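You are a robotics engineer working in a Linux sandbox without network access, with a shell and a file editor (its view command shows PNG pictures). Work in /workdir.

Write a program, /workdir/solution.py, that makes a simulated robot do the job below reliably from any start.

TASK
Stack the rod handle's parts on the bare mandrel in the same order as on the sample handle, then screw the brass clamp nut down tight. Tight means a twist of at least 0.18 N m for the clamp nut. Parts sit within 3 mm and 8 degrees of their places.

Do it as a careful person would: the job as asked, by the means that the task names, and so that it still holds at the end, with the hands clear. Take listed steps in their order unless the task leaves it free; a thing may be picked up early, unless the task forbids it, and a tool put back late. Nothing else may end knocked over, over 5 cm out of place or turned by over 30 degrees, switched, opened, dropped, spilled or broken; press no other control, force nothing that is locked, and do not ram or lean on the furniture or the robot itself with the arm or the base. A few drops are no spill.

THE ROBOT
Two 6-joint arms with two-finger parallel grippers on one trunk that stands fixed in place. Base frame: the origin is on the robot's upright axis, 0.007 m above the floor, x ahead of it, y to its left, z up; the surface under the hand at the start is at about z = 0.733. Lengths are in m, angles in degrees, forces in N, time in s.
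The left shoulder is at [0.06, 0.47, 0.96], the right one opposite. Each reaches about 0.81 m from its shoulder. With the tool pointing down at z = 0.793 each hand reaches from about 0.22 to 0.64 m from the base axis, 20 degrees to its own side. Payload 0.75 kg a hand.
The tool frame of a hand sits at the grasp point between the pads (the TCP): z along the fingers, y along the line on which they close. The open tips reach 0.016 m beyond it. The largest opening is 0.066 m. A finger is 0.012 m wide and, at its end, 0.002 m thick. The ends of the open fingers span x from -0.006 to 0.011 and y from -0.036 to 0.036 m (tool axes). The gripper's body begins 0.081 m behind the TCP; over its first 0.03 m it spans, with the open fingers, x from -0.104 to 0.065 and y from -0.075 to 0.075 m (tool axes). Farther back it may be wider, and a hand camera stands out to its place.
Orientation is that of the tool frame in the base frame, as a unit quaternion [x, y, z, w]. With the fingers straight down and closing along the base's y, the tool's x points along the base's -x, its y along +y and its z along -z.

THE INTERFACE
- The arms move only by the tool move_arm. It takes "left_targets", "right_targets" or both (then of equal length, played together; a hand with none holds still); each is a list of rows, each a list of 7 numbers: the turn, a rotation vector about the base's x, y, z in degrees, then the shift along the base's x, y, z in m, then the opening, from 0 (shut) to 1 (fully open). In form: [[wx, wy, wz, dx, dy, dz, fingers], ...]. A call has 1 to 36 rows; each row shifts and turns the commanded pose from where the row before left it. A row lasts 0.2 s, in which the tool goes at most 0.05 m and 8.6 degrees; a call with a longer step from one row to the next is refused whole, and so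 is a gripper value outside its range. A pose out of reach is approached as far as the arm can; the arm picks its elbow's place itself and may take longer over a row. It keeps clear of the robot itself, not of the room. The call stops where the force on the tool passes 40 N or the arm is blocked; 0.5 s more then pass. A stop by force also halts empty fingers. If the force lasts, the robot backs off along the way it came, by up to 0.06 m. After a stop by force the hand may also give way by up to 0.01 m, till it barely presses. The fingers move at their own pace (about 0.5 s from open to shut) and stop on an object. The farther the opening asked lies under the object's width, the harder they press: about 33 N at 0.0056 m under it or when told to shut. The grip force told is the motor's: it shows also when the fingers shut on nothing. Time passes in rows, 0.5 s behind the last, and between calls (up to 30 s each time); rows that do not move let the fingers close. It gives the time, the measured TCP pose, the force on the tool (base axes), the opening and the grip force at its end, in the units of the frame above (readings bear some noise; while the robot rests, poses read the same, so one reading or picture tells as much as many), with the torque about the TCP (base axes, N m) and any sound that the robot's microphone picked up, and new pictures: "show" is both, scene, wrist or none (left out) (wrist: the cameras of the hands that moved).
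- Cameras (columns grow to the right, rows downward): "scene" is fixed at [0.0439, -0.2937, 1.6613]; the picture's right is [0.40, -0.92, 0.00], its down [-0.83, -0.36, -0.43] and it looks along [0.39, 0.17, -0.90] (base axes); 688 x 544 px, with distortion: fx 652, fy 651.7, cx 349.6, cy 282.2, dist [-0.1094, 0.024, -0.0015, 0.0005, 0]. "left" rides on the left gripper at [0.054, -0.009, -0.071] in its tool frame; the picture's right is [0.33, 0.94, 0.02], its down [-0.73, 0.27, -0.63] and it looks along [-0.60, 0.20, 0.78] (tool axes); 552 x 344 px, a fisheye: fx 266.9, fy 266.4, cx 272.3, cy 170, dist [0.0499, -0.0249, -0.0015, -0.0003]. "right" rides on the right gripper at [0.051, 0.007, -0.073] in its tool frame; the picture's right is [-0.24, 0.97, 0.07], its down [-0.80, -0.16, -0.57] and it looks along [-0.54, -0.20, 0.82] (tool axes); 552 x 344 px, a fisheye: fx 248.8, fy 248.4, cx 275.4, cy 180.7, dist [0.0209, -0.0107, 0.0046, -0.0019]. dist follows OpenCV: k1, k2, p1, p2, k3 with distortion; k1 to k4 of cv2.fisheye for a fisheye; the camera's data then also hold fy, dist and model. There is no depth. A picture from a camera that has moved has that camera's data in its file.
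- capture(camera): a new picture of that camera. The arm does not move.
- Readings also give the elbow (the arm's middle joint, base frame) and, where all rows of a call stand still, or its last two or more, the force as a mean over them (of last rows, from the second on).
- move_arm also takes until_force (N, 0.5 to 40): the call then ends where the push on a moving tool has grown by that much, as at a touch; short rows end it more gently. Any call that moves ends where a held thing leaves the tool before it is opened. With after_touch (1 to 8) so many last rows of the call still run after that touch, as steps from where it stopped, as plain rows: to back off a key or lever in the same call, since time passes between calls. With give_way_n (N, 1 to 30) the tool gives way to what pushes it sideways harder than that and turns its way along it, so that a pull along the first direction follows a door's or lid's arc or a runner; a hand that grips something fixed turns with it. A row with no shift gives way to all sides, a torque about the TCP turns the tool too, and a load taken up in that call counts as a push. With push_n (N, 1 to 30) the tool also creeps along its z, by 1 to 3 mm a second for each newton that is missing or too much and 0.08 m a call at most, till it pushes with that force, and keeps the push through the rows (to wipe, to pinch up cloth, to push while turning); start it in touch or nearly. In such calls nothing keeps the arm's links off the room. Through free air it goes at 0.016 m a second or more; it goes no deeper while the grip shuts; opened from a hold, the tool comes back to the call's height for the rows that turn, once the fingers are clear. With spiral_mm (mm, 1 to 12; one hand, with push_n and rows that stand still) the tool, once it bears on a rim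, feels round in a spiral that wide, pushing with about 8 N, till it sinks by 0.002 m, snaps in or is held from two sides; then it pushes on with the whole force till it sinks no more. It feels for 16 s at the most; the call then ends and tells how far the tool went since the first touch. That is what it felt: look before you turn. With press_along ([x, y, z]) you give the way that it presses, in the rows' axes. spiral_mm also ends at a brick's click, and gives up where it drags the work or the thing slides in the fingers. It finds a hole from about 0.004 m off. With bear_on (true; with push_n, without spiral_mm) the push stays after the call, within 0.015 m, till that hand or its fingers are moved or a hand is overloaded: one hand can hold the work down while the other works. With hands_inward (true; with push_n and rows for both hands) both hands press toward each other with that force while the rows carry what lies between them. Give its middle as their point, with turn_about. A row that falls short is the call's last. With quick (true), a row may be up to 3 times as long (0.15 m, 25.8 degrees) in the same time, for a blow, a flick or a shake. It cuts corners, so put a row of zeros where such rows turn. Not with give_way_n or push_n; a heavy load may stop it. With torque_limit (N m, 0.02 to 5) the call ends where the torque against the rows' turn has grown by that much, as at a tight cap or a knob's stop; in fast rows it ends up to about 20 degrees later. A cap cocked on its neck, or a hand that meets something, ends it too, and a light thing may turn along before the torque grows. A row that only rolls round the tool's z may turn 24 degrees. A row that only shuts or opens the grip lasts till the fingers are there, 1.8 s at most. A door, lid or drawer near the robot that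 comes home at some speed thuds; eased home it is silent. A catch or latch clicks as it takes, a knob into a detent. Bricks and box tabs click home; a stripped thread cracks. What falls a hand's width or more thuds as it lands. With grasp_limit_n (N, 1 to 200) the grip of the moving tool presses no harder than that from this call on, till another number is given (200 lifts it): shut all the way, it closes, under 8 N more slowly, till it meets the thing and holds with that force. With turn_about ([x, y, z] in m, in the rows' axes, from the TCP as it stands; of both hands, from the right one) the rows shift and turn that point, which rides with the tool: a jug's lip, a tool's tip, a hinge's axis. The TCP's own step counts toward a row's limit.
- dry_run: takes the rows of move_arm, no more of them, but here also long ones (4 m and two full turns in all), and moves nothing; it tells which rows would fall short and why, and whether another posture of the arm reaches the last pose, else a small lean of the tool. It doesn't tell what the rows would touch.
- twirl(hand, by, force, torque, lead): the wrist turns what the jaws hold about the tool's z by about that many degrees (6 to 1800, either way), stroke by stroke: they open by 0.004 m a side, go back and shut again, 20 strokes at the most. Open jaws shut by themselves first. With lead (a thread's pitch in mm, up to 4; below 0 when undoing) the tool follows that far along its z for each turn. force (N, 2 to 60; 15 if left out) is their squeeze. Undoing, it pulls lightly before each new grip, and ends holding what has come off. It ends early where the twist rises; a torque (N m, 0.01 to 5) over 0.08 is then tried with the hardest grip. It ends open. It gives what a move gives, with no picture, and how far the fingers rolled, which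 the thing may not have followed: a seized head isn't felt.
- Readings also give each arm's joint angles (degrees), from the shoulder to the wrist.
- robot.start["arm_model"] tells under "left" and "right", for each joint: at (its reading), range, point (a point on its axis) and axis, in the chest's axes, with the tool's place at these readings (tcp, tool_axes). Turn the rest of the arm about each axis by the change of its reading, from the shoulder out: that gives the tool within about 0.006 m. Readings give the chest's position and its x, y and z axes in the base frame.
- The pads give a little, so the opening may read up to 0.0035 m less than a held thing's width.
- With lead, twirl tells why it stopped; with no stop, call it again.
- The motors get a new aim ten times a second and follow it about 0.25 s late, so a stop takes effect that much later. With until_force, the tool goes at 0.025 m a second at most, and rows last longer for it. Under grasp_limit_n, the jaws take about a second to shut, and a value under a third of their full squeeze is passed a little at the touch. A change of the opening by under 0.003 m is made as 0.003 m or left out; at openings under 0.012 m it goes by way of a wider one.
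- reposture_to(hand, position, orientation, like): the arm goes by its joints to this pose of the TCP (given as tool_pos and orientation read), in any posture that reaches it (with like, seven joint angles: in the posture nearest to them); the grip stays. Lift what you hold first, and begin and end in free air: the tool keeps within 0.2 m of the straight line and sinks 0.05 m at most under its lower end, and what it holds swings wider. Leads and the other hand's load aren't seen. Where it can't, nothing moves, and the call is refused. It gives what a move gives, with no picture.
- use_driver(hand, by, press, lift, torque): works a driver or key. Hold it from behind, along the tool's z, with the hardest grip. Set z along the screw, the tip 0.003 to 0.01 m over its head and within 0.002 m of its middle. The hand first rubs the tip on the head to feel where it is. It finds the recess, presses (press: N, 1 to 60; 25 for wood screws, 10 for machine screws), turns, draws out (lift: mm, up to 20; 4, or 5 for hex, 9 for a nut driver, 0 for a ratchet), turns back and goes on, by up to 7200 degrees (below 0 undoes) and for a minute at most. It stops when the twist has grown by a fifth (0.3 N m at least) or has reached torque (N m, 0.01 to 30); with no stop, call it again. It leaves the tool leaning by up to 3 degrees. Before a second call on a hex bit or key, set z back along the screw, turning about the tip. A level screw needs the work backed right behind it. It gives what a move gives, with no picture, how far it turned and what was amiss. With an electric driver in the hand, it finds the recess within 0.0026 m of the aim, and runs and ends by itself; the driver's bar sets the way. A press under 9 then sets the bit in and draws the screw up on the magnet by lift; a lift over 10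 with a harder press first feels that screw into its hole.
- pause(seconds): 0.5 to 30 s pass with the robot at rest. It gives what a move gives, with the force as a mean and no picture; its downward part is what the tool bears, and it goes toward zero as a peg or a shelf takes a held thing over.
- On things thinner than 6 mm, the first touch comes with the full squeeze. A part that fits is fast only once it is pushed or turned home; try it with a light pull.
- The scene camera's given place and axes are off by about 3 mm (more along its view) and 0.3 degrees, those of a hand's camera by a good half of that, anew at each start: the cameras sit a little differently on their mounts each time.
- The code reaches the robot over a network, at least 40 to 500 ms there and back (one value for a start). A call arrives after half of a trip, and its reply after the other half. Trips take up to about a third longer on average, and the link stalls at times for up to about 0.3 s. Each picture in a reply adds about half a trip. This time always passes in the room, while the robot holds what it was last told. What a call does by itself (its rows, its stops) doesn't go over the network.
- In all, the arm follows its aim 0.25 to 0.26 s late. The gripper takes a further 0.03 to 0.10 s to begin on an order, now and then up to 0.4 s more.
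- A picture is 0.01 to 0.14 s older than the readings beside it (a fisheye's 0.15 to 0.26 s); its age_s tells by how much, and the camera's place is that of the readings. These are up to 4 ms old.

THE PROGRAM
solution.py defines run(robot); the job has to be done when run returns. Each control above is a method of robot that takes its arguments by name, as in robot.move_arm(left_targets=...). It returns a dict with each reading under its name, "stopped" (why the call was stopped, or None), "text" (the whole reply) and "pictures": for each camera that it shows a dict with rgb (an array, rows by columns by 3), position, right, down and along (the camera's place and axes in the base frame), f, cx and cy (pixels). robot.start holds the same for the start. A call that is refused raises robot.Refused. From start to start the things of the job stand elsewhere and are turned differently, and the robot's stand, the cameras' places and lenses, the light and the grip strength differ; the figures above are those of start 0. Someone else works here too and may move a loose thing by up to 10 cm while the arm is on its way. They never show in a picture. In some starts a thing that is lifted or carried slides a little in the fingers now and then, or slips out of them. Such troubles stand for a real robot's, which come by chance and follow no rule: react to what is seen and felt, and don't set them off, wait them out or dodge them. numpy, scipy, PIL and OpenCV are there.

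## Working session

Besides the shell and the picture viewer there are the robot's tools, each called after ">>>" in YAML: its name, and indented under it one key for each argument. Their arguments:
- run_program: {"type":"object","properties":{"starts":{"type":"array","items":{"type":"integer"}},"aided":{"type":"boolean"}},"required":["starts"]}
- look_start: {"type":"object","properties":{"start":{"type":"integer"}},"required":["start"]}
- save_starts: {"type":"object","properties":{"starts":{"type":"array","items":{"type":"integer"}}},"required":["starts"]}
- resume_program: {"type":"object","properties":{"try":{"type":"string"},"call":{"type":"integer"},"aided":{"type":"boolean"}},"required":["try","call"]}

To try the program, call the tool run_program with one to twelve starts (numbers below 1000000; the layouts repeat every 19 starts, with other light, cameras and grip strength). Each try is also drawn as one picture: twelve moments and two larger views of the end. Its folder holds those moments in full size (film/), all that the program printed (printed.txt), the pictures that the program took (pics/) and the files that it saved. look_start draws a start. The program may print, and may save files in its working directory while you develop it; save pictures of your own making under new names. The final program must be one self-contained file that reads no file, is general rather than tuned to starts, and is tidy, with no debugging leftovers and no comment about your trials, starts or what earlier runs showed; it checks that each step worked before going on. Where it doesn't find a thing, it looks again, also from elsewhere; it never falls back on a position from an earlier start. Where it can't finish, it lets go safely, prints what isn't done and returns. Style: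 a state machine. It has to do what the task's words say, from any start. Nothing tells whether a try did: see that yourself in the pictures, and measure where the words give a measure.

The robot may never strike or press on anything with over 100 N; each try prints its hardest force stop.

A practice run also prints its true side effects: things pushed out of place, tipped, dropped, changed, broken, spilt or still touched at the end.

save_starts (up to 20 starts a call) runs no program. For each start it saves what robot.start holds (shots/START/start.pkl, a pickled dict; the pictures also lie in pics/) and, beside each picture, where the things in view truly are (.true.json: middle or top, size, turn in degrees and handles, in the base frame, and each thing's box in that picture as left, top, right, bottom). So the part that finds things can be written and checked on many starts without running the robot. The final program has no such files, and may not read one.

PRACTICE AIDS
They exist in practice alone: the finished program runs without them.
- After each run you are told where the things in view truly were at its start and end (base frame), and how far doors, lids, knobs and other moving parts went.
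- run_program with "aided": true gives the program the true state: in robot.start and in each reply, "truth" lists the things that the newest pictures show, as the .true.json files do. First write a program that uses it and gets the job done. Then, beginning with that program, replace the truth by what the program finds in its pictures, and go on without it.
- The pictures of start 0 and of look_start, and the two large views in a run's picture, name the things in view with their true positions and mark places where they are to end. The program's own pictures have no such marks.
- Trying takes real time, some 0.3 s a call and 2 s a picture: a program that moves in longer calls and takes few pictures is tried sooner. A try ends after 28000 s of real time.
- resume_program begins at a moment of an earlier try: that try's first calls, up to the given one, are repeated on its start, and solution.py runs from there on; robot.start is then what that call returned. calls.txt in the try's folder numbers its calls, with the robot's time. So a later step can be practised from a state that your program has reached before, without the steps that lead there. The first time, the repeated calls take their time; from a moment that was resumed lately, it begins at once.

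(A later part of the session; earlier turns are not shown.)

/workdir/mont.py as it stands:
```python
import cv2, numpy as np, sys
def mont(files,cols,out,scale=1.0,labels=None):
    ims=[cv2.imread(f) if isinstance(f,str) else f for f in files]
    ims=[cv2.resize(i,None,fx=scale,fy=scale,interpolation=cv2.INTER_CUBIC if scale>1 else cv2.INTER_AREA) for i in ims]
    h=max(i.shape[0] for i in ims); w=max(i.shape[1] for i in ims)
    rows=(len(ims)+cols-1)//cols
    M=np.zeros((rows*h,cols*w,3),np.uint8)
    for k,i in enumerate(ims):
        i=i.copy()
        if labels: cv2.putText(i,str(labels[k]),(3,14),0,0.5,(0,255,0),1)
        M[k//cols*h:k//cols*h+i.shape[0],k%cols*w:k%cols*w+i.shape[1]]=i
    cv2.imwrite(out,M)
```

View /workdir/v/a.png

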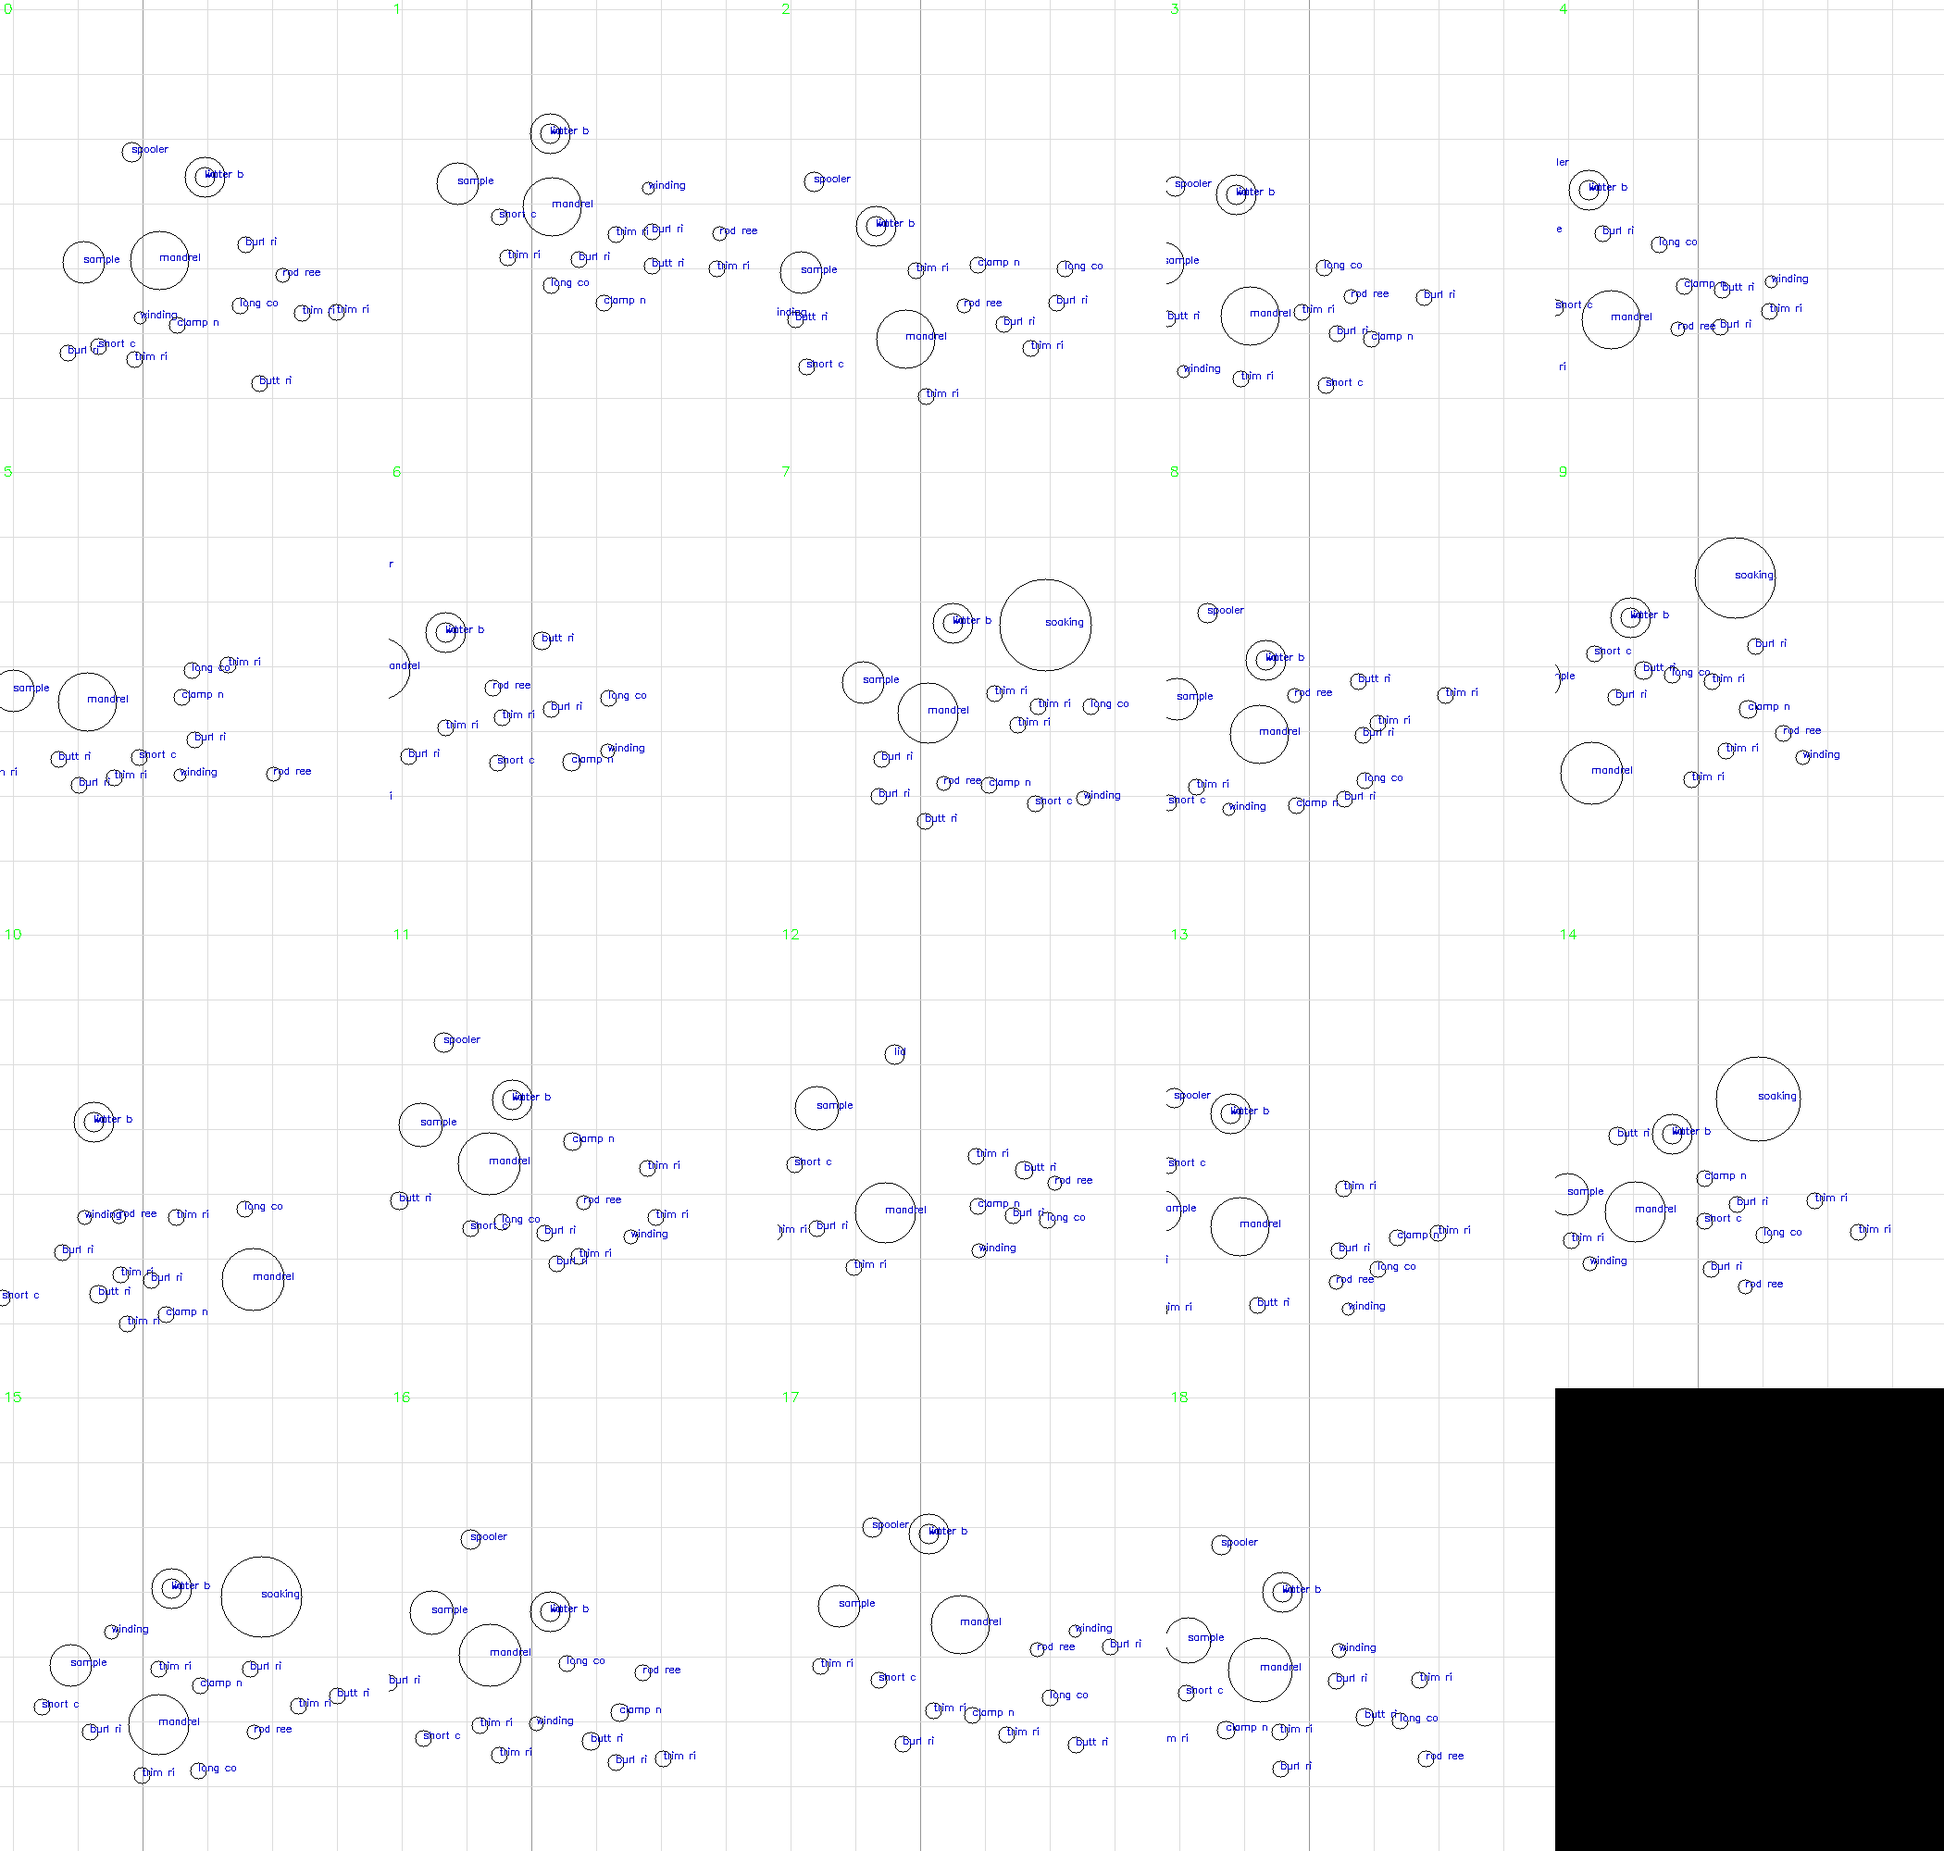

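>>> look_start:
  start: 11

```text
time_s: 0.0
left_tool_pos: [0.3731, 0.1905, 1.0262]
left_orientation: [0.001, 1.0, 0.004, -0.004]
left_force: [0.0, 0.2, 0.5]
left_moment: [0.01, 0.02, 0.0]
left_grip_width: 0.066
left_finger_force: 0.1
left_joint angles: [41.8, 12.4, 0.0, 80.3, -0.1, 88.0, 41.7]
left_elbow: [0.151, 0.388, 1.24]
right_tool_pos: [0.3287, -0.1314, 1.0014]
right_orientation: [-0.001, 1.0, -0.006, -0.004]
right_force: [0.0, 0.7, -0.2]
right_moment: [-0.01, 0.03, 0.02]
right_grip_width: 0.066
right_finger_force: 0.1
right_joint angles: [51.6, 15.3, 0.0, 80.9, 0.0, 84.6, 51.5]
right_elbow: [0.1449, -0.363, 1.2339]
chest position: [0.0002, 0.0, 0.9602]
chest axes: [[1.0, 0.0, 0.0], [0.0, 1.0, 0.0], [0.0, 0.0, 1.0]]
pictures: runs/002_start11/pics/000_scene.png, runs/002_start11/pics/000_right.png, runs/002_start11/pics/000_left.png
```

```bash
cd /workdir; cat > cam.py <<'E'
import numpy as np, cv2
def proj(p,X):
    X=np.asarray(X,float); d=X-np.asarray(p['position'])
    x=d@np.asarray(p['right']); y=d@np.asarray(p['down']); z=d@np.asarray(p['along'])
    k=np.asarray(p['dist'])
    if p['model']=='fisheye':
        r=np.hypot(x,y)+1e-12; t=np.arctan2(r,z); t2=t*t
        td=t*(1+t2*(k[0]+t2*(k[1]+t2*(k[2]+t2*k[3]))))
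        a=x/r*td; b=y/r*td
    else:
        x=x/z;y=y/z;r2=x*x+y*y; g=1+r2*(k[0]+r2*(k[1]+r2*k[4]))
        a=x*g+2*k[2]*x*y+k[3]*(r2+2*x*x); b=y*g+k[2]*(r2+2*y*y)+2*k[3]*x*y
    return np.stack([p['f']*a+p['cx'],p['fy']*b+p['cy']],-1)
def side(p,c,z0,z1,w,res=0.0005):
    c=np.asarray(c[:2]); v=c-np.asarray(p['position'])[:2]; v/=np.linalg.norm(v); u=np.array([v[1],-v[0]])
    a=np.arange(-w,w,res); z=np.arange(z1,z0,-res)
    X=np.zeros((len(z),len(a),3)); X[...,:2]=c+a[None,:,None]*u; X[...,2]=z[:,None]
    m=proj(p,X).astype(np.float32)
    return cv2.remap(p['rgb'],m[...,0],m[...,1],cv2.INTER_CUBIC)
E
cat > t.py <<'E'
import pickle, json, numpy as np, cv2
from mont import mont
from cam import *
ims=[];ims2=[];ims3=[]
for i in range(19):
    s=pickle.load(open(f'shots/{i}/start.pkl','rb'))
    t=json.load(open(f'shots/{i}/pics/000_scene.true.json'))['things']
    for x in t:
        if x['name'].startswith('sample'):
            z=x['foot_top_z'][0]
            ims.append(side(s['pictures']['scene'],x['centre'],z-.02,z+.28,.025)[...,::-1])
            ims2.append(side(s['pictures']['left'],x['centre'],z-.02,z+.28,.025)[...,::-1])
        if x['name'].startswith('mandrel'):
            z=x['foot_top_z'][0]
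            ims3.append(side(s['pictures']['scene'],x['centre'],z-.02,z+.28,.025)[...,::-1])
mont(ims+ims2+ims3,18,'v/a.png',1)
E
python3 t.py
```

```text
(no output)
```

View /workdir/v/a.png

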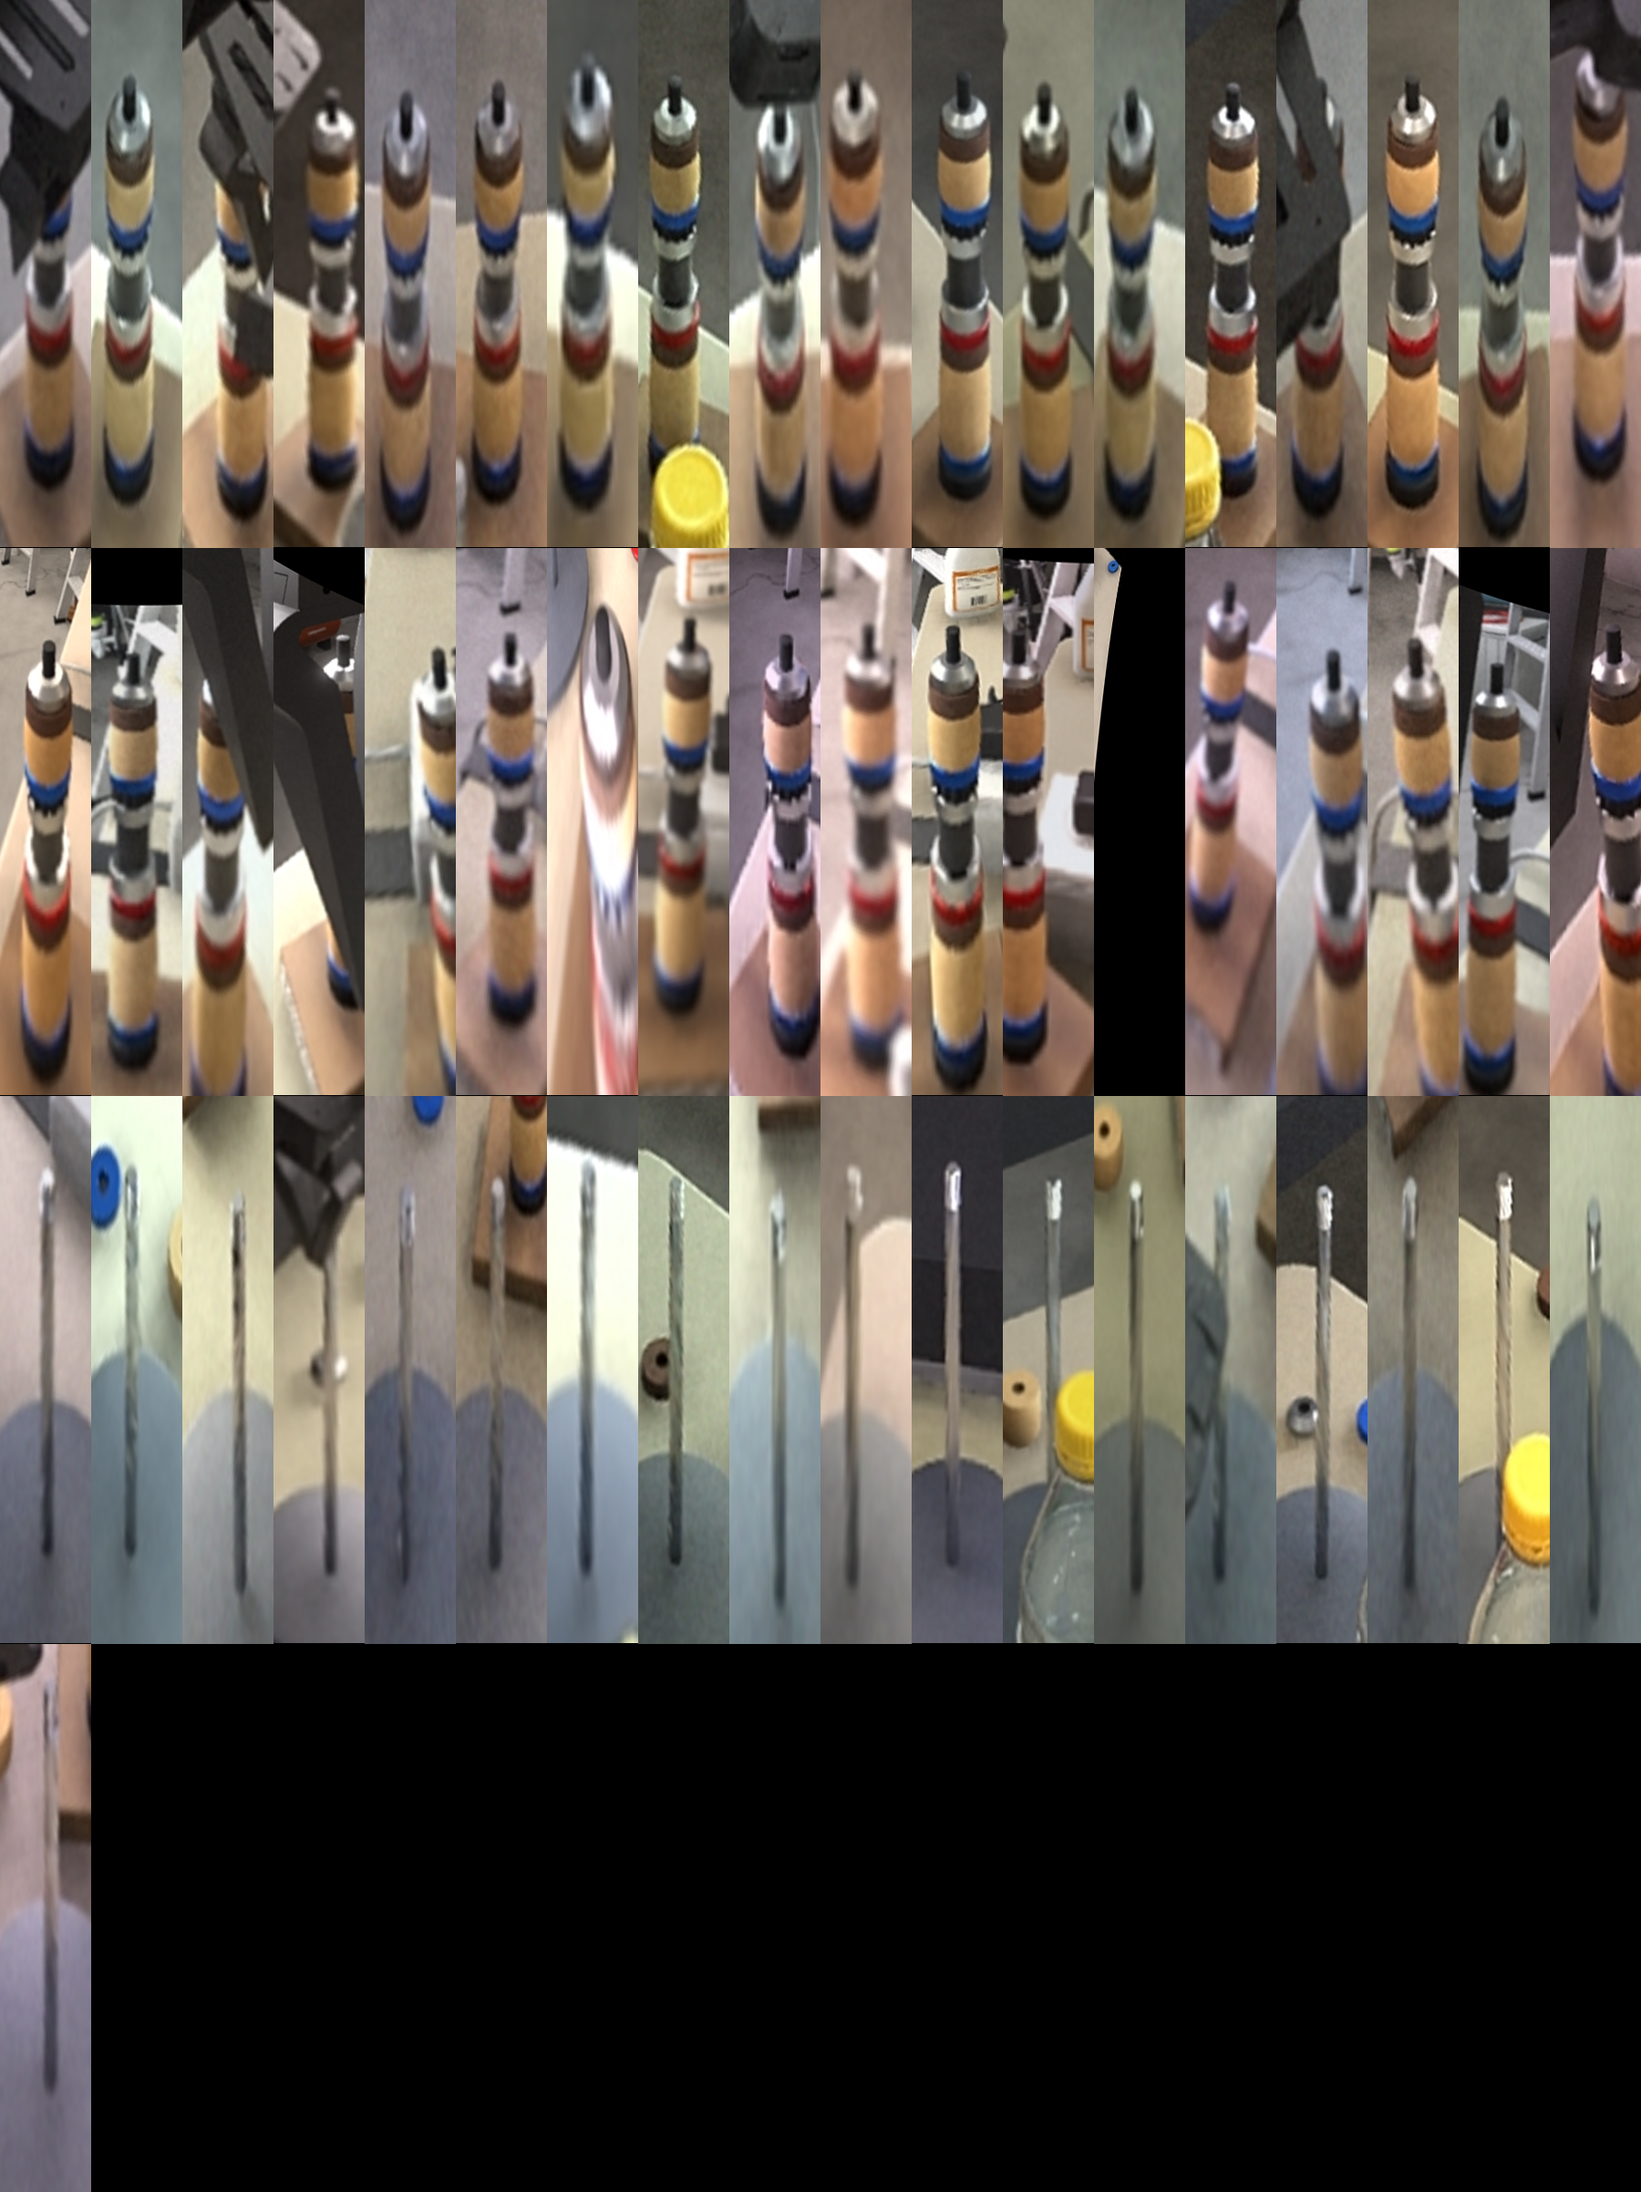

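View /workdir/runs/002_start11/pics/000_scene.png

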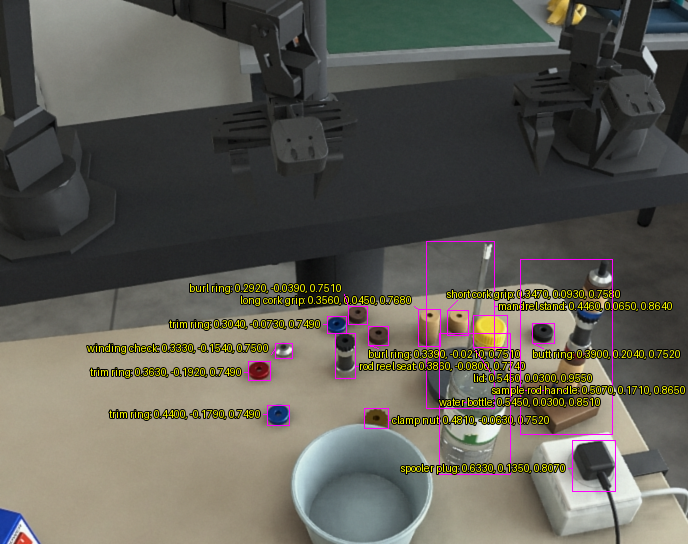

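>>> save_starts:
  starts: [19,20,21,22,23,24,25,26,27,28,29,30,31,32,33,34,35,36,37,38]

```text
shots/19: start.pkl, pics/000_scene.true.json, pics/000_right.true.json, pics/000_left.true.json
shots/20: start.pkl, pics/000_scene.true.json, pics/000_right.true.json, pics/000_left.true.json
shots/21: start.pkl, pics/000_scene.true.json, pics/000_right.true.json, pics/000_left.true.json
shots/22: start.pkl, pics/000_scene.true.json, pics/000_right.true.json, pics/000_left.true.json
shots/23: start.pkl, pics/000_scene.true.json, pics/000_right.true.json, pics/000_left.true.json
shots/24: start.pkl, pics/000_scene.true.json, pics/000_right.true.json, pics/000_left.true.json
shots/25: start.pkl, pics/000_scene.true.json, pics/000_right.true.json, pics/000_left.true.json
shots/26: start.pkl, pics/000_scene.true.json, pics/000_right.true.json, pics/000_left.true.json
shots/27: start.pkl, pics/000_scene.true.json, pics/000_right.true.json, pics/000_left.true.json
shots/28: start.pkl, pics/000_scene.true.json, pics/000_right.true.json, pics/000_left.true.json
shots/29: start.pkl, pics/000_scene.true.json, pics/000_right.true.json, pics/000_left.true.json
shots/30: start.pkl, pics/000_scene.true.json, pics/000_right.true.json, pics/000_left.true.json
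shots/31: start.pkl, pics/000_scene.true.json, pics/000_right.true.json, pics/000_left.true.json
shots/32: start.pkl, pics/000_scene.true.json, pics/000_right.true.json, pics/000_left.true.json
shots/33: start.pkl, pics/000_scene.true.json, pics/000_right.true.json, pics/000_left.true.json
shots/34: start.pkl, pics/000_scene.true.json, pics/000_right.true.json, pics/000_left.true.json
shots/35: start.pkl, pics/000_scene.true.json, pics/000_right.true.json, pics/000_left.true.json
shots/36: start.pkl, pics/000_scene.true.json, pics/000_right.true.json, pics/000_left.true.json
shots/37: start.pkl, pics/000_scene.true.json, pics/000_right.true.json, pics/000_left.true.json
shots/38: start.pkl, pics/000_scene.true.json, pics/000_right.true.json, pics/000_left.true.json
```

```bash
cd /workdir; cat > t.py <<'E'
import pickle, json, numpy as np, cv2
from mont import mont
from cam import *
from scipy.optimize import least_squares
from scipy.spatial.transform import Rotation as R
np.set_printoptions(precision=1,suppress=True,linewidth=200)
for i in [0,19,38,1,20,2,21]:
    t=json.load(open(f'shots/{i}/pics/000_scene.true.json'))['things']
    s=pickle.load(open(f'shots/{i}/start.pkl','rb'))
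    print(i,s['pictures']['scene']['position'],s['left_tool_pos'],[(x['name'][:5],x['centre'],x.get('tilt')) for x in t[:5]])
for i in range(39):
    s=pickle.load(open(f'shots/{i}/start.pkl','rb'))
    for c in ['scene','left','right']:
        p=s['pictures'][c]
        t=json.load(open(f'shots/{i}/pics/000_{c}.true.json'))['things']
        X=[];U=[]
        for x in t:
            if 'size' in x and x['tilt']: print('TILT',i,x)
            if 'size' in x and x['size'][0]<0.033 and x['size'][2]<0.03 and 'box' in x:
                b=x['box']
                if b[0]>1 and b[1]>1 and b[2]<p['rgb'].shape[1]-1 and b[3]<p['rgb'].shape[0]-1 and b[2]-b[0]<45:
                    X.append(x['centre']);U.append([(b[0]+b[2])/2,(b[1]+b[3])/2])
        if len(X)<5: continue
        X=np.array(X);U=np.array(U)
        def f(v):
            q=dict(p); r=R.from_rotvec(v[:3]); q['position']=p['position']+v[3:]
            for k in('right','down','along'): q[k]=r.apply(np.array(p[k]))
            return np.r_[(proj(q,X)-U).ravel(),v[3:]*50]
        o=least_squares(f,np.zeros(6),loss='soft_l1')
        if i<22: print(i,c,len(X),'rot',np.degrees(o.x[:3]),'sh',o.x[3:]*1000,'rms',np.sqrt(np.mean(o.fun**2)).round(2),'raw',f(np.zeros(6))[:-3].reshape(-1,2).mean(0))
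E
python3 t.py
```

```text
0 [ 0.  -0.3  1.7] [0.346, 0.0763, 0.9964] [('mandr', [0.412, -0.026, 0.845], 0), ('butt ', [0.222, -0.181, 0.739], 0), ('trim ', [0.259, 0.012, 0.737], 0), ('long ', [0.342, -0.15, 0.755], 0), ('burl ', [0.437, -0.159, 0.738], 0)]
19 [ 0.1 -0.4  2. ] [0.3376, 0.108, 1.0066] [('mandr', [0.412, -0.026, 0.845], 0), ('butt ', [0.222, -0.181, 0.739], 0), ('trim ', [0.259, 0.012, 0.737], 0), ('long ', [0.342, -0.15, 0.755], 0), ('burl ', [0.437, -0.159, 0.738], 0)]
38 [ 0.1 -0.3  1.7] [0.2871, 0.0444, 1.0684] [('mandr', [0.412, -0.026, 0.845], 0), ('butt ', [0.222, -0.181, 0.739], 0), ('trim ', [0.259, 0.012, 0.737], 0), ('long ', [0.342, -0.15, 0.755], 0), ('burl ', [0.437, -0.159, 0.738], 0)]
1 [ 0.7 -0.3  1.7] [0.3436, 0.0844, 0.9919] [('mandr', [0.495, -0.032, 0.851], 0), ('butt ', [0.403, -0.186, 0.745], 0), ('trim ', [0.416, 0.036, 0.743], 0), ('long ', [0.374, -0.03, 0.761], 0), ('burl ', [0.414, -0.073, 0.744], 0)]
20 [ 0.5 -0.4  1.7] [0.3486, 0.062, 0.9894] [('mandr', [0.495, -0.031, 0.851], 0), ('butt ', [0.403, -0.186, 0.745], 0), ('trim ', [0.416, 0.036, 0.743], 0), ('long ', [0.374, -0.03, 0.761], 0), ('burl ', [0.414, -0.073, 0.744], 0)]
2 [ 0.  -0.3  1.7] [0.3476, 0.0692, 1.0157] [('mandr', [0.291, 0.022, 0.843], 0), ('butt ', [0.321, 0.192, 0.737], 0), ('trim ', [0.202, -0.009, 0.734], 0), ('long ', [0.399, -0.223, 0.753], 0), ('burl ', [0.346, -0.211, 0.736], 0)]
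21 [ 0.8 -0.5  1.5] [0.3525, 0.0333, 0.982] [('mandr', [0.291, 0.022, 0.843], 0), ('butt ', [0.321, 0.192, 0.737], 0), ('trim ', [0.202, -0.009, 0.734], 0), ('long ', [0.399, -0.223, 0.753], 0), ('burl ', [0.346, -0.211, 0.736], 0)]
0 scene 10 rot [-0.2  0.4  0.1] sh [1.2 1.2 0.7] rms 0.31 raw [-0.1  3.8]
1 scene 10 rot [ 0.  -0.3  0.2] sh [ 1.8 -1.9  0.6] rms 0.24 raw [-0.4  3.9]
1 left 9 rot [-0.3 -2.3 -0.5] sh [-8.7  1.1 -4.4] rms 0.56 raw [-1.9  2.9]
1 right 8 rot [-3.1  0.1  1.3] sh [-1.7 -0.7 -0.6] rms 0.26 raw [-14.1  -4.2]
2 scene 10 rot [ 0.2 -0.1  0.4] sh [-3.4  1.3  1.9] rms 0.44 raw [-4.6  0.4]
2 left 6 rot [ 1.8 -1.8 -0.3] sh [ 1.1 -3.3 -3.8] rms 0.32 raw [3.8 7.8]
3 scene 10 rot [-0.   0.1  0.1] sh [-4.  -1.5 -0.8] rms 0.22 raw [-3.1 -0.8]
3 left 5 rot [-2.5  4.7  3. ] sh [ 6.5  5.6 10.5] rms 0.36 raw [ -1.5 -15.9]
4 scene 10 rot [-0.2 -0.   0.3] sh [3.8 3.5 5.6] rms 0.36 raw [1.2 0.8]
4 left 5 rot [ 4.5 -0.7  0.4] sh [ 1.6 -2.3 -0.2] rms 0.09 raw [19.6  6.8]
4 right 7 rot [-1.7 -1.2  2.4] sh [-3.5 -3.4 -4.2] rms 0.28 raw [-6.3  2.1]
5 scene 9 rot [-0.2 -0.1  0.3] sh [ 2.5 -0.   1.5] rms 0.35 raw [0.9 2.7]
5 left 7 rot [-0.3  0.6  0.8] sh [-4.5 -2.1  2.7] rms 0.28 raw [ 0.2 -5.3]
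6 scene 10 rot [-0.2 -0.4 -0.1] sh [-5.   3.9  4.7] rms 0.27 raw [1.4 0.9]
6 left 6 rot [ 0.9 -2.5 -1.1] sh [ 0.3 -0.7 -4.2] rms 0.14 raw [2.8 7. ]
6 right 8 rot [-0.1 -2.9  0. ] sh [-5.   7.2 -1. ] rms 0.41 raw [6.9 8.6]
7 scene 10 rot [-0.  -0.5 -0.3] sh [-2.2 -3.3  6.5] rms 0.43 raw [1.8 3. ]
7 left 6 rot [-1.6  0.6  1.8] sh [-6.4 -3.8 -1. ] rms 0.32 raw [-4.9 -4.3]
8 scene 9 rot [0.  0.  0.1] sh [-1.2  2.   3.1] rms 0.79 raw [-1.9 -1.5]
8 left 7 rot [1.  0.3 0.2] sh [-4.2  1.9 -2.4] rms 0.48 raw [ 7.3 -3. ]
8 right 9 rot [ 1.5 -0.4  1.5] sh [-0.4 -0.2  1.7] rms 0.28 raw [ 8.8 -0.1]
9 scene 9 rot [-0.1  0.  -0.2] sh [ 4.7  7.4 -0.9] rms 0.32 raw [ 3.  -1.6]
9 left 8 rot [ 1.2  0.6 -0.5] sh [4.4 1.7 4.5] rms 0.24 raw [4.4 0.4]
9 right 7 rot [-1.  -1.4  2.7] sh [-1.5 -2.1 -6.8] rms 1.64 raw [-1.4  2.4]
10 scene 10 rot [-0.1 -0.2 -0.1] sh [-3.7  2.3 -2.2] rms 0.38 raw [0.6 1.4]
10 left 5 rot [ 0.3 -1.3 -0.7] sh [-4.2  1.2 -0. ] rms 0.24 raw [0.6 3.8]
11 scene 10 rot [-0.2  0.   0.1] sh [-2.8  0.5  2.5] rms 0.9 raw [-2.1 -2.2]
11 left 8 rot [ 0.1  0.1 -1.1] sh [ 6.9  2.6 -1.7] rms 0.23 raw [1.7 1.1]
11 right 6 rot [0.1 2.9 0.8] sh [ 4.8 -4.4  2.6] rms 0.21 raw [-3.5 -9.3]
12 scene 10 rot [ 0.1  0.2 -0.3] sh [3.3 0.6 3.6] rms 0.34 raw [ 0.1 -2.3]
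12 left 7 rot [-0.1 -1.1 -5.2] sh [-3.2  8.2 -5.5] rms 0.59 raw [-4.6 -2.7]
13 scene 10 rot [0.1 0.1 0.2] sh [ 6.8  0.2 -2.3] rms 0.2 raw [2.4 0.4]
13 right 5 rot [-4.2 -4.9  1.8] sh [-5.6  8.4 -3.6] rms 0.46 raw [-3.9 19.3]
14 scene 10 rot [ 0.3 -0.2  0. ] sh [-3.6 -2.4  0.7] rms 0.43 raw [ 0.4 -1.5]
14 left 10 rot [-4.9  1.7  1.6] sh [-7.8 -2.7  4.2] rms 0.28 raw [-18.1 -10. ]
14 right 7 rot [-1.8 -3.1  5. ] sh [ -2.3  -2.1 -10.9] rms 1.36 raw [-2.5  5.4]
15 scene 10 rot [-0.3 -0.5  0. ] sh [-3.8  5.9 -2.1] rms 0.29 raw [ 1.3 -1.5]
15 left 8 rot [ 2.2 -0.1 -0.8] sh [1.8 3.5 2.3] rms 0.88 raw [8.8 2.8]
16 scene 10 rot [-0.  -0.1  0.2] sh [0.3 1.9 3.4] rms 0.32 raw [ 0.2 -1.6]
16 left 5 rot [ 5.3 -1.8 -4.4] sh [ 0.1  2.5 -4.3] rms 0.6 raw [19.9  0.4]
17 scene 10 rot [ 0.2 -0.2 -0.1] sh [-3.2 -1.5  8.2] rms 0.49 raw [ 0.4 -2.5]
17 left 5 rot [ 1.  -3.7 -0.3] sh [-7.8 -5.9 -1.1] rms 0.28 raw [-2.9  9.1]
18 scene 9 rot [-0.2  0.   0.2] sh [-1.6 -1.4 -4.9] rms 0.37 raw [-3.  4.]
18 left 5 rot [ 3.8 -2.2  2.6] sh [-6.9 -3.2 -4.5] rms 0.31 raw [16.   7.7]
19 scene 9 rot [-0.1  0.  -0.2] sh [-0.7  3.2  6.5] rms 0.7 raw [-0.7 -1.1]
19 left 8 rot [-1.1 -0.4  2.1] sh [-2.9  0.4  1.4] rms 0.17 raw [-4.   4.3]
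20 scene 10 rot [-0.1 -0.3 -0.2] sh [-4.9  0.2 -0.9] rms 1.22 raw [0.4 0.6]
20 left 8 rot [-0.3 -1.5 -0.6] sh [-3.1  2.2 -2.2] rms 0.36 raw [-1.4  3.1]
20 right 10 rot [-2.4 -0.3  1. ] sh [ 5.5 -4.8  1. ] rms 0.41 raw [-11.2   4.8]
21 scene 10 rot [-0.1  0.4  0.3] sh [-1.   0.7  0.3] rms 0.37 raw [-5.1 -3.5]
21 left 7 rot [ 2.1 -3.3 -0.1] sh [-5.9 -5.5 -6.8] rms 0.5 raw [1.8 8.4]
```

```bash
cd /workdir; cat > explib.py <<'E'
import numpy as np, pickle, time
from scipy.spatial.transform import Rotation as Rot
np.set_printoptions(precision=4,suppress=True,linewidth=200)
DOWN=Rot.from_quat([0,1,0,0])
class X:
    def __init__(s,robot):
        s.r=robot; s.last=robot.start; s.log=[('start',{},robot.start)]; s.grip={'left':1.0,'right':1.0}
    def call(s,name,**k):
        o=getattr(s.r,name)(**k); s.log.append((name,k,o))
        if 'left_tool_pos' in o: s.last=o
        return o
    def pos(s,h): return np.array(s.last[h+'_tool_pos'])
    def rot(s,h): return Rot.from_quat(s.last[h+'_orientation'])
    def rel(s,h,d,w=(0,0,0),g=None,n=None,step=0.03,hold=0,**k):
        if g is not None: s.grip[h]=g
        d=np.array(d,float); w=np.array(w,float)
        n=n or int(max(1,np.ceil(np.linalg.norm(d)/step),np.ceil(np.linalg.norm(w)/7)))
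        rows=[[*(w/n),*(d/n),s.grip[h]]]*n+[[0,0,0,0,0,0,s.grip[h]]]*hold
        p0=s.pos(h)
        o=s.call('move_arm',**{h+'_targets':[[float(v) for v in r] for r in rows]},**k)
        print(len(s.log)-1,h,'asked',d*1000,'went',(s.pos(h)-p0)*1000,'at',s.pos(h),'tilt',np.round((s.rot(h)*DOWN.inv()).as_rotvec(degrees=True),1),'F',o[h+'_force'],'M',o[h+'_moment'],'w',o[h+'_grip_width'],o[h+'_finger_force'],'t',o['time_s'],o['stopped'])
        return o
    def go(s,h,p,R=None,**k):
        w=(0,0,0) if R is None else (R*s.rot(h).inv()).as_rotvec(degrees=True)
        return s.rel(h,np.array(p)-s.pos(h),w,**k)
    def save(s): pickle.dump(s.log,open('log.pkl','wb'))
def thing(o,name,k=0):
    t=o['truth']; t=t['things'] if isinstance(t,dict) else t
    return [x for x in t if x['name']==name][k]
def yaw(a): return Rot.from_euler('z',a,degrees=True)*DOWN
E
cat explib.py > solution.py; cat >> solution.py <<'E'
def run(robot):
    x=X(robot)
    try:
        print(type(robot.start['truth']), str(robot.start['truth'])[:600])
        b=np.array(thing(robot.start,'butt ring')['centre'])
        m=thing(robot.start,'mandrel stand')
        o=x.rel('left',[0,0.12,0.06]); print(o['text']); print(o.keys())
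        o=x.rel('left',[0,0,0],hold=3)
        h='right'
        x.go(h,[b[0],b[1],0.95],DOWN,show='both')
        x.go(h,[b[0],b[1],0.85],DOWN,show='wrist')
        x.go(h,[b[0],b[1],0.80],DOWN,show='wrist')
        o=x.call('capture',camera='right'); print(o['text'],o.keys())
        for d in ([.001,0,0],[.001,0,0],[.001,0,0],[.001,0,0],[-.001,0,0],[-.001,0,0],[-.001,0,0],[-.001,0,0],[0,.002,0],[0,.002,0],[0,-.002,0],[0,-.002,0],[0,0,.002],[0,0,.002],[0,0,-.002],[0,0,-.002],[0,0,0]):
            x.rel(h,d)
        x.go(h,[b[0],b[1],0.77],DOWN,show='both',hold=2)
    finally: x.save()
E
```

```text
(no output)
```

>>> run_program:
  starts: [0]
  aided: true

```text
start 0: the program ran to its end; ended at 31 s after 24 calls; force stops 0; side effects: none; picture: runs/004_start0/film.png
truly, at the start (base frame, m): mandrel stand middle [0.412, -0.026, 0.845], turned -83.0 degrees; butt ring middle [0.222, -0.181, 0.739], turned -4.0 degrees; trim ring middle [0.259, 0.012, 0.737], turned 38.0 degrees; long cork grip middle [0.342, -0.15, 0.755], turned -107.0 degrees; burl ring middle [0.437, -0.159, 0.738], turned 164.0 degrees; trim ring middle [0.332, -0.299, 0.737], turned 5.0 degrees; rod reel seat middle [0.389, -0.217, 0.761], turned 69.0 degrees; trim ring middle [0.331, -0.247, 0.737], turned -32.0 degrees; short cork grip middle [0.28, 0.068, 0.745], turned 4.0 degrees; burl ring middle [0.269, 0.115, 0.738], turned 107.0 degrees; winding check middle [0.323, 0.004, 0.737], turned -147.0 degrees; clamp nut middle [0.312, -0.053, 0.74], turned -22.0 degrees; sample rod handle middle [0.409, 0.091, 0.847], turned -101.0 degrees; lid middle [0.541, -0.097, 0.943], turned -94.0 degrees; water bottle middle [0.541, -0.097, 0.839], turned -94.0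 degrees; spooler plug middle [0.579, 0.016, 0.795], turned -96.0 degrees
truly, at the end (base frame, m): mandrel stand middle [0.412, -0.026, 0.845], turned -83.0 degrees; butt ring middle [0.253, -0.117, 0.739], turned -8.0 degrees; trim ring middle [0.259, 0.012, 0.737], turned 38.0 degrees; long cork grip middle [0.342, -0.15, 0.755], turned -107.0 degrees; burl ring middle [0.437, -0.159, 0.738], turned 164.0 degrees; trim ring middle [0.332, -0.299, 0.737], turned 5.0 degrees; rod reel seat middle [0.389, -0.217, 0.761], turned 69.0 degrees; trim ring middle [0.331, -0.247, 0.737], turned -32.0 degrees; short cork grip middle [0.28, 0.068, 0.745], turned 4.0 degrees; burl ring middle [0.269, 0.115, 0.738], turned 107.0 degrees; winding check middle [0.323, 0.004, 0.737], turned -147.0 degrees; clamp nut middle [0.312, -0.053, 0.74], turned -22.0 degrees; sample rod handle middle [0.409, 0.091, 0.847], turned -101.0 degrees; soaking tub middle [0.538, -0.231, 0.768], turned -96.0 degrees; water bottle middle [0.541, -0.097, 0.839], turned -94.0 degrees; lid middle [0.541, -0.097, 0.943], turned -94.0 degrees
t 13.4 None
10 right asked [1. 0. 0.] went [ 1.1 -0.3  0.1] at [ 0.2249 -0.1829  0.7988] tilt [ 0.2 -0.2 -0.2] F [-2.0, -1.8, 1.4] M [0.15, -0.1, 0.02] w 0.0659 0.1 t 14.5 None
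11 right asked [-1.  0.  0.] went [-0.1 -0.2  0. ] at [ 0.2248 -0.1831  0.7988] tilt [ 0.2 -0.2 -0.2] F [-1.4, -3.6, 2.0] M [0.14, -0.1, 0.0] w 0.0659 0.1 t 15.7 None
12 right asked [-1.  0.  0.] went [-0.1  0.   0.1] at [ 0.2247 -0.1831  0.7989] tilt [ 0.2 -0.2 -0.2] F [0.4, -2.5, 0.3] M [0.07, -0.09, 0.04] w 0.0659 0.0 t 16.8 None
13 right asked [-1.  0.  0.] went [0. 0. 0.] at [ 0.2247 -0.1831  0.7989] tilt [ 0.2 -0.2 -0.2] F [-0.5, -1.4, 1.7] M [0.09, -0.09, 0.03] w 0.0659 0.0 t 17.9 None
14 right asked [-1.  0.  0.] went [-1.6  0.5  0.1] at [ 0.2231 -0.1826  0.799 ] tilt [ 0.2 -0.2 -0.1] F [0.2, -1.5, 0.1] M [0.16, -0.12, 0.06] w 0.0659 0.2 t 19.0 None
15 right asked [0. 2. 0.] went [-0.4 -0.3  0. ] at [ 0.2227 -0.1829  0.799 ] tilt [ 0.  -0.1 -0.1] F [-1.4, -3.3, -0.4] M [0.16, -0.13, 0.05] w 0.0659 0.0 t 20.1 None
16 right asked [0. 2. 0.] went [-0.6  2.4 -0.5] at [ 0.2221 -0.1805  0.7985] tilt [ 0.1 -0.1 -0.2] F [-2.4, -4.7, 1.4] M [0.18, -0.15, 0.04] w 0.0659 0.0 t 21.2 None
17 right asked [ 0. -2.  0.] went [0.1 0.  0. ] at [ 0.2222 -0.1805  0.7985] tilt [ 0.1 -0.1 -0.2] F [0.1, 0.6, 1.1] M [0.02, -0.04, 0.02] w 0.0659 0.1 t 22.4 None
18 right asked [ 0. -2.  0.] went [ 0.6 -2.  -0.6] at [ 0.2228 -0.1825  0.7979] tilt [-0.1  0.  -0.2] F [0.8, 2.2, -1.3] M [-0.03, 0.01, 0.01] w 0.0659 0.1 t 23.5 None
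19 right asked [0. 0. 2.] went [-0.2 -0.4 -0.1] at [ 0.2226 -0.1829  0.7978] tilt [-0.2  0.  -0.2] F [2.0, 2.0, -1.1] M [0.17, -0.09, 0.02] w 0.0659 0.0 t 24.6 None
20 right asked [0. 0. 2.] went [-0.2 -0.6  0. ] at [ 0.2224 -0.1835  0.7978] tilt [-0.3  0.1 -0.2] F [1.1, 1.2, -2.3] M [0.16, -0.12, 0.01] w 0.0659 0.1 t 25.8 None
21 right asked [ 0.  0. -2.] went [-0.1  0.   0. ] at [ 0.2223 -0.1835  0.7978] tilt [-0.3  0.1 -0.2] F [1.9, 2.3, -0.5] M [0.03, -0.06, 0.01] w 0.0659 0.1 t 26.8 None
22 right asked [ 0.  0. -2.] went [0.1 0.2 0. ] at [ 0.2224 -0.1833  0.7978] tilt [-0.3  0.1 -0.2] F [1.4, 2.1, 1.0] M [-0.21, 0.07, 0.01] w 0.0659 0.0 t 27.9 None
23 right asked [0. 0. 0.] went [0. 0. 0.] at [ 0.2224 -0.1833  0.7978] tilt [-0.3  0.1 -0.2] F [1.0, 3.0, 1.2] M [-0.18, 0.08, 0.06] w 0.0659 0.1 t 29.1 None
24 right asked [ -0.4   2.3 -27.8] went [  1.   4. -25.] at [ 0.2234 -0.1793  0.7728] tilt [ 0.3 -0.1  0. ] F [0.4, -0.6, 2.8] M [-0.2, 0.11, 0.0] w 0.0659 0.0 t 30.6 None
```

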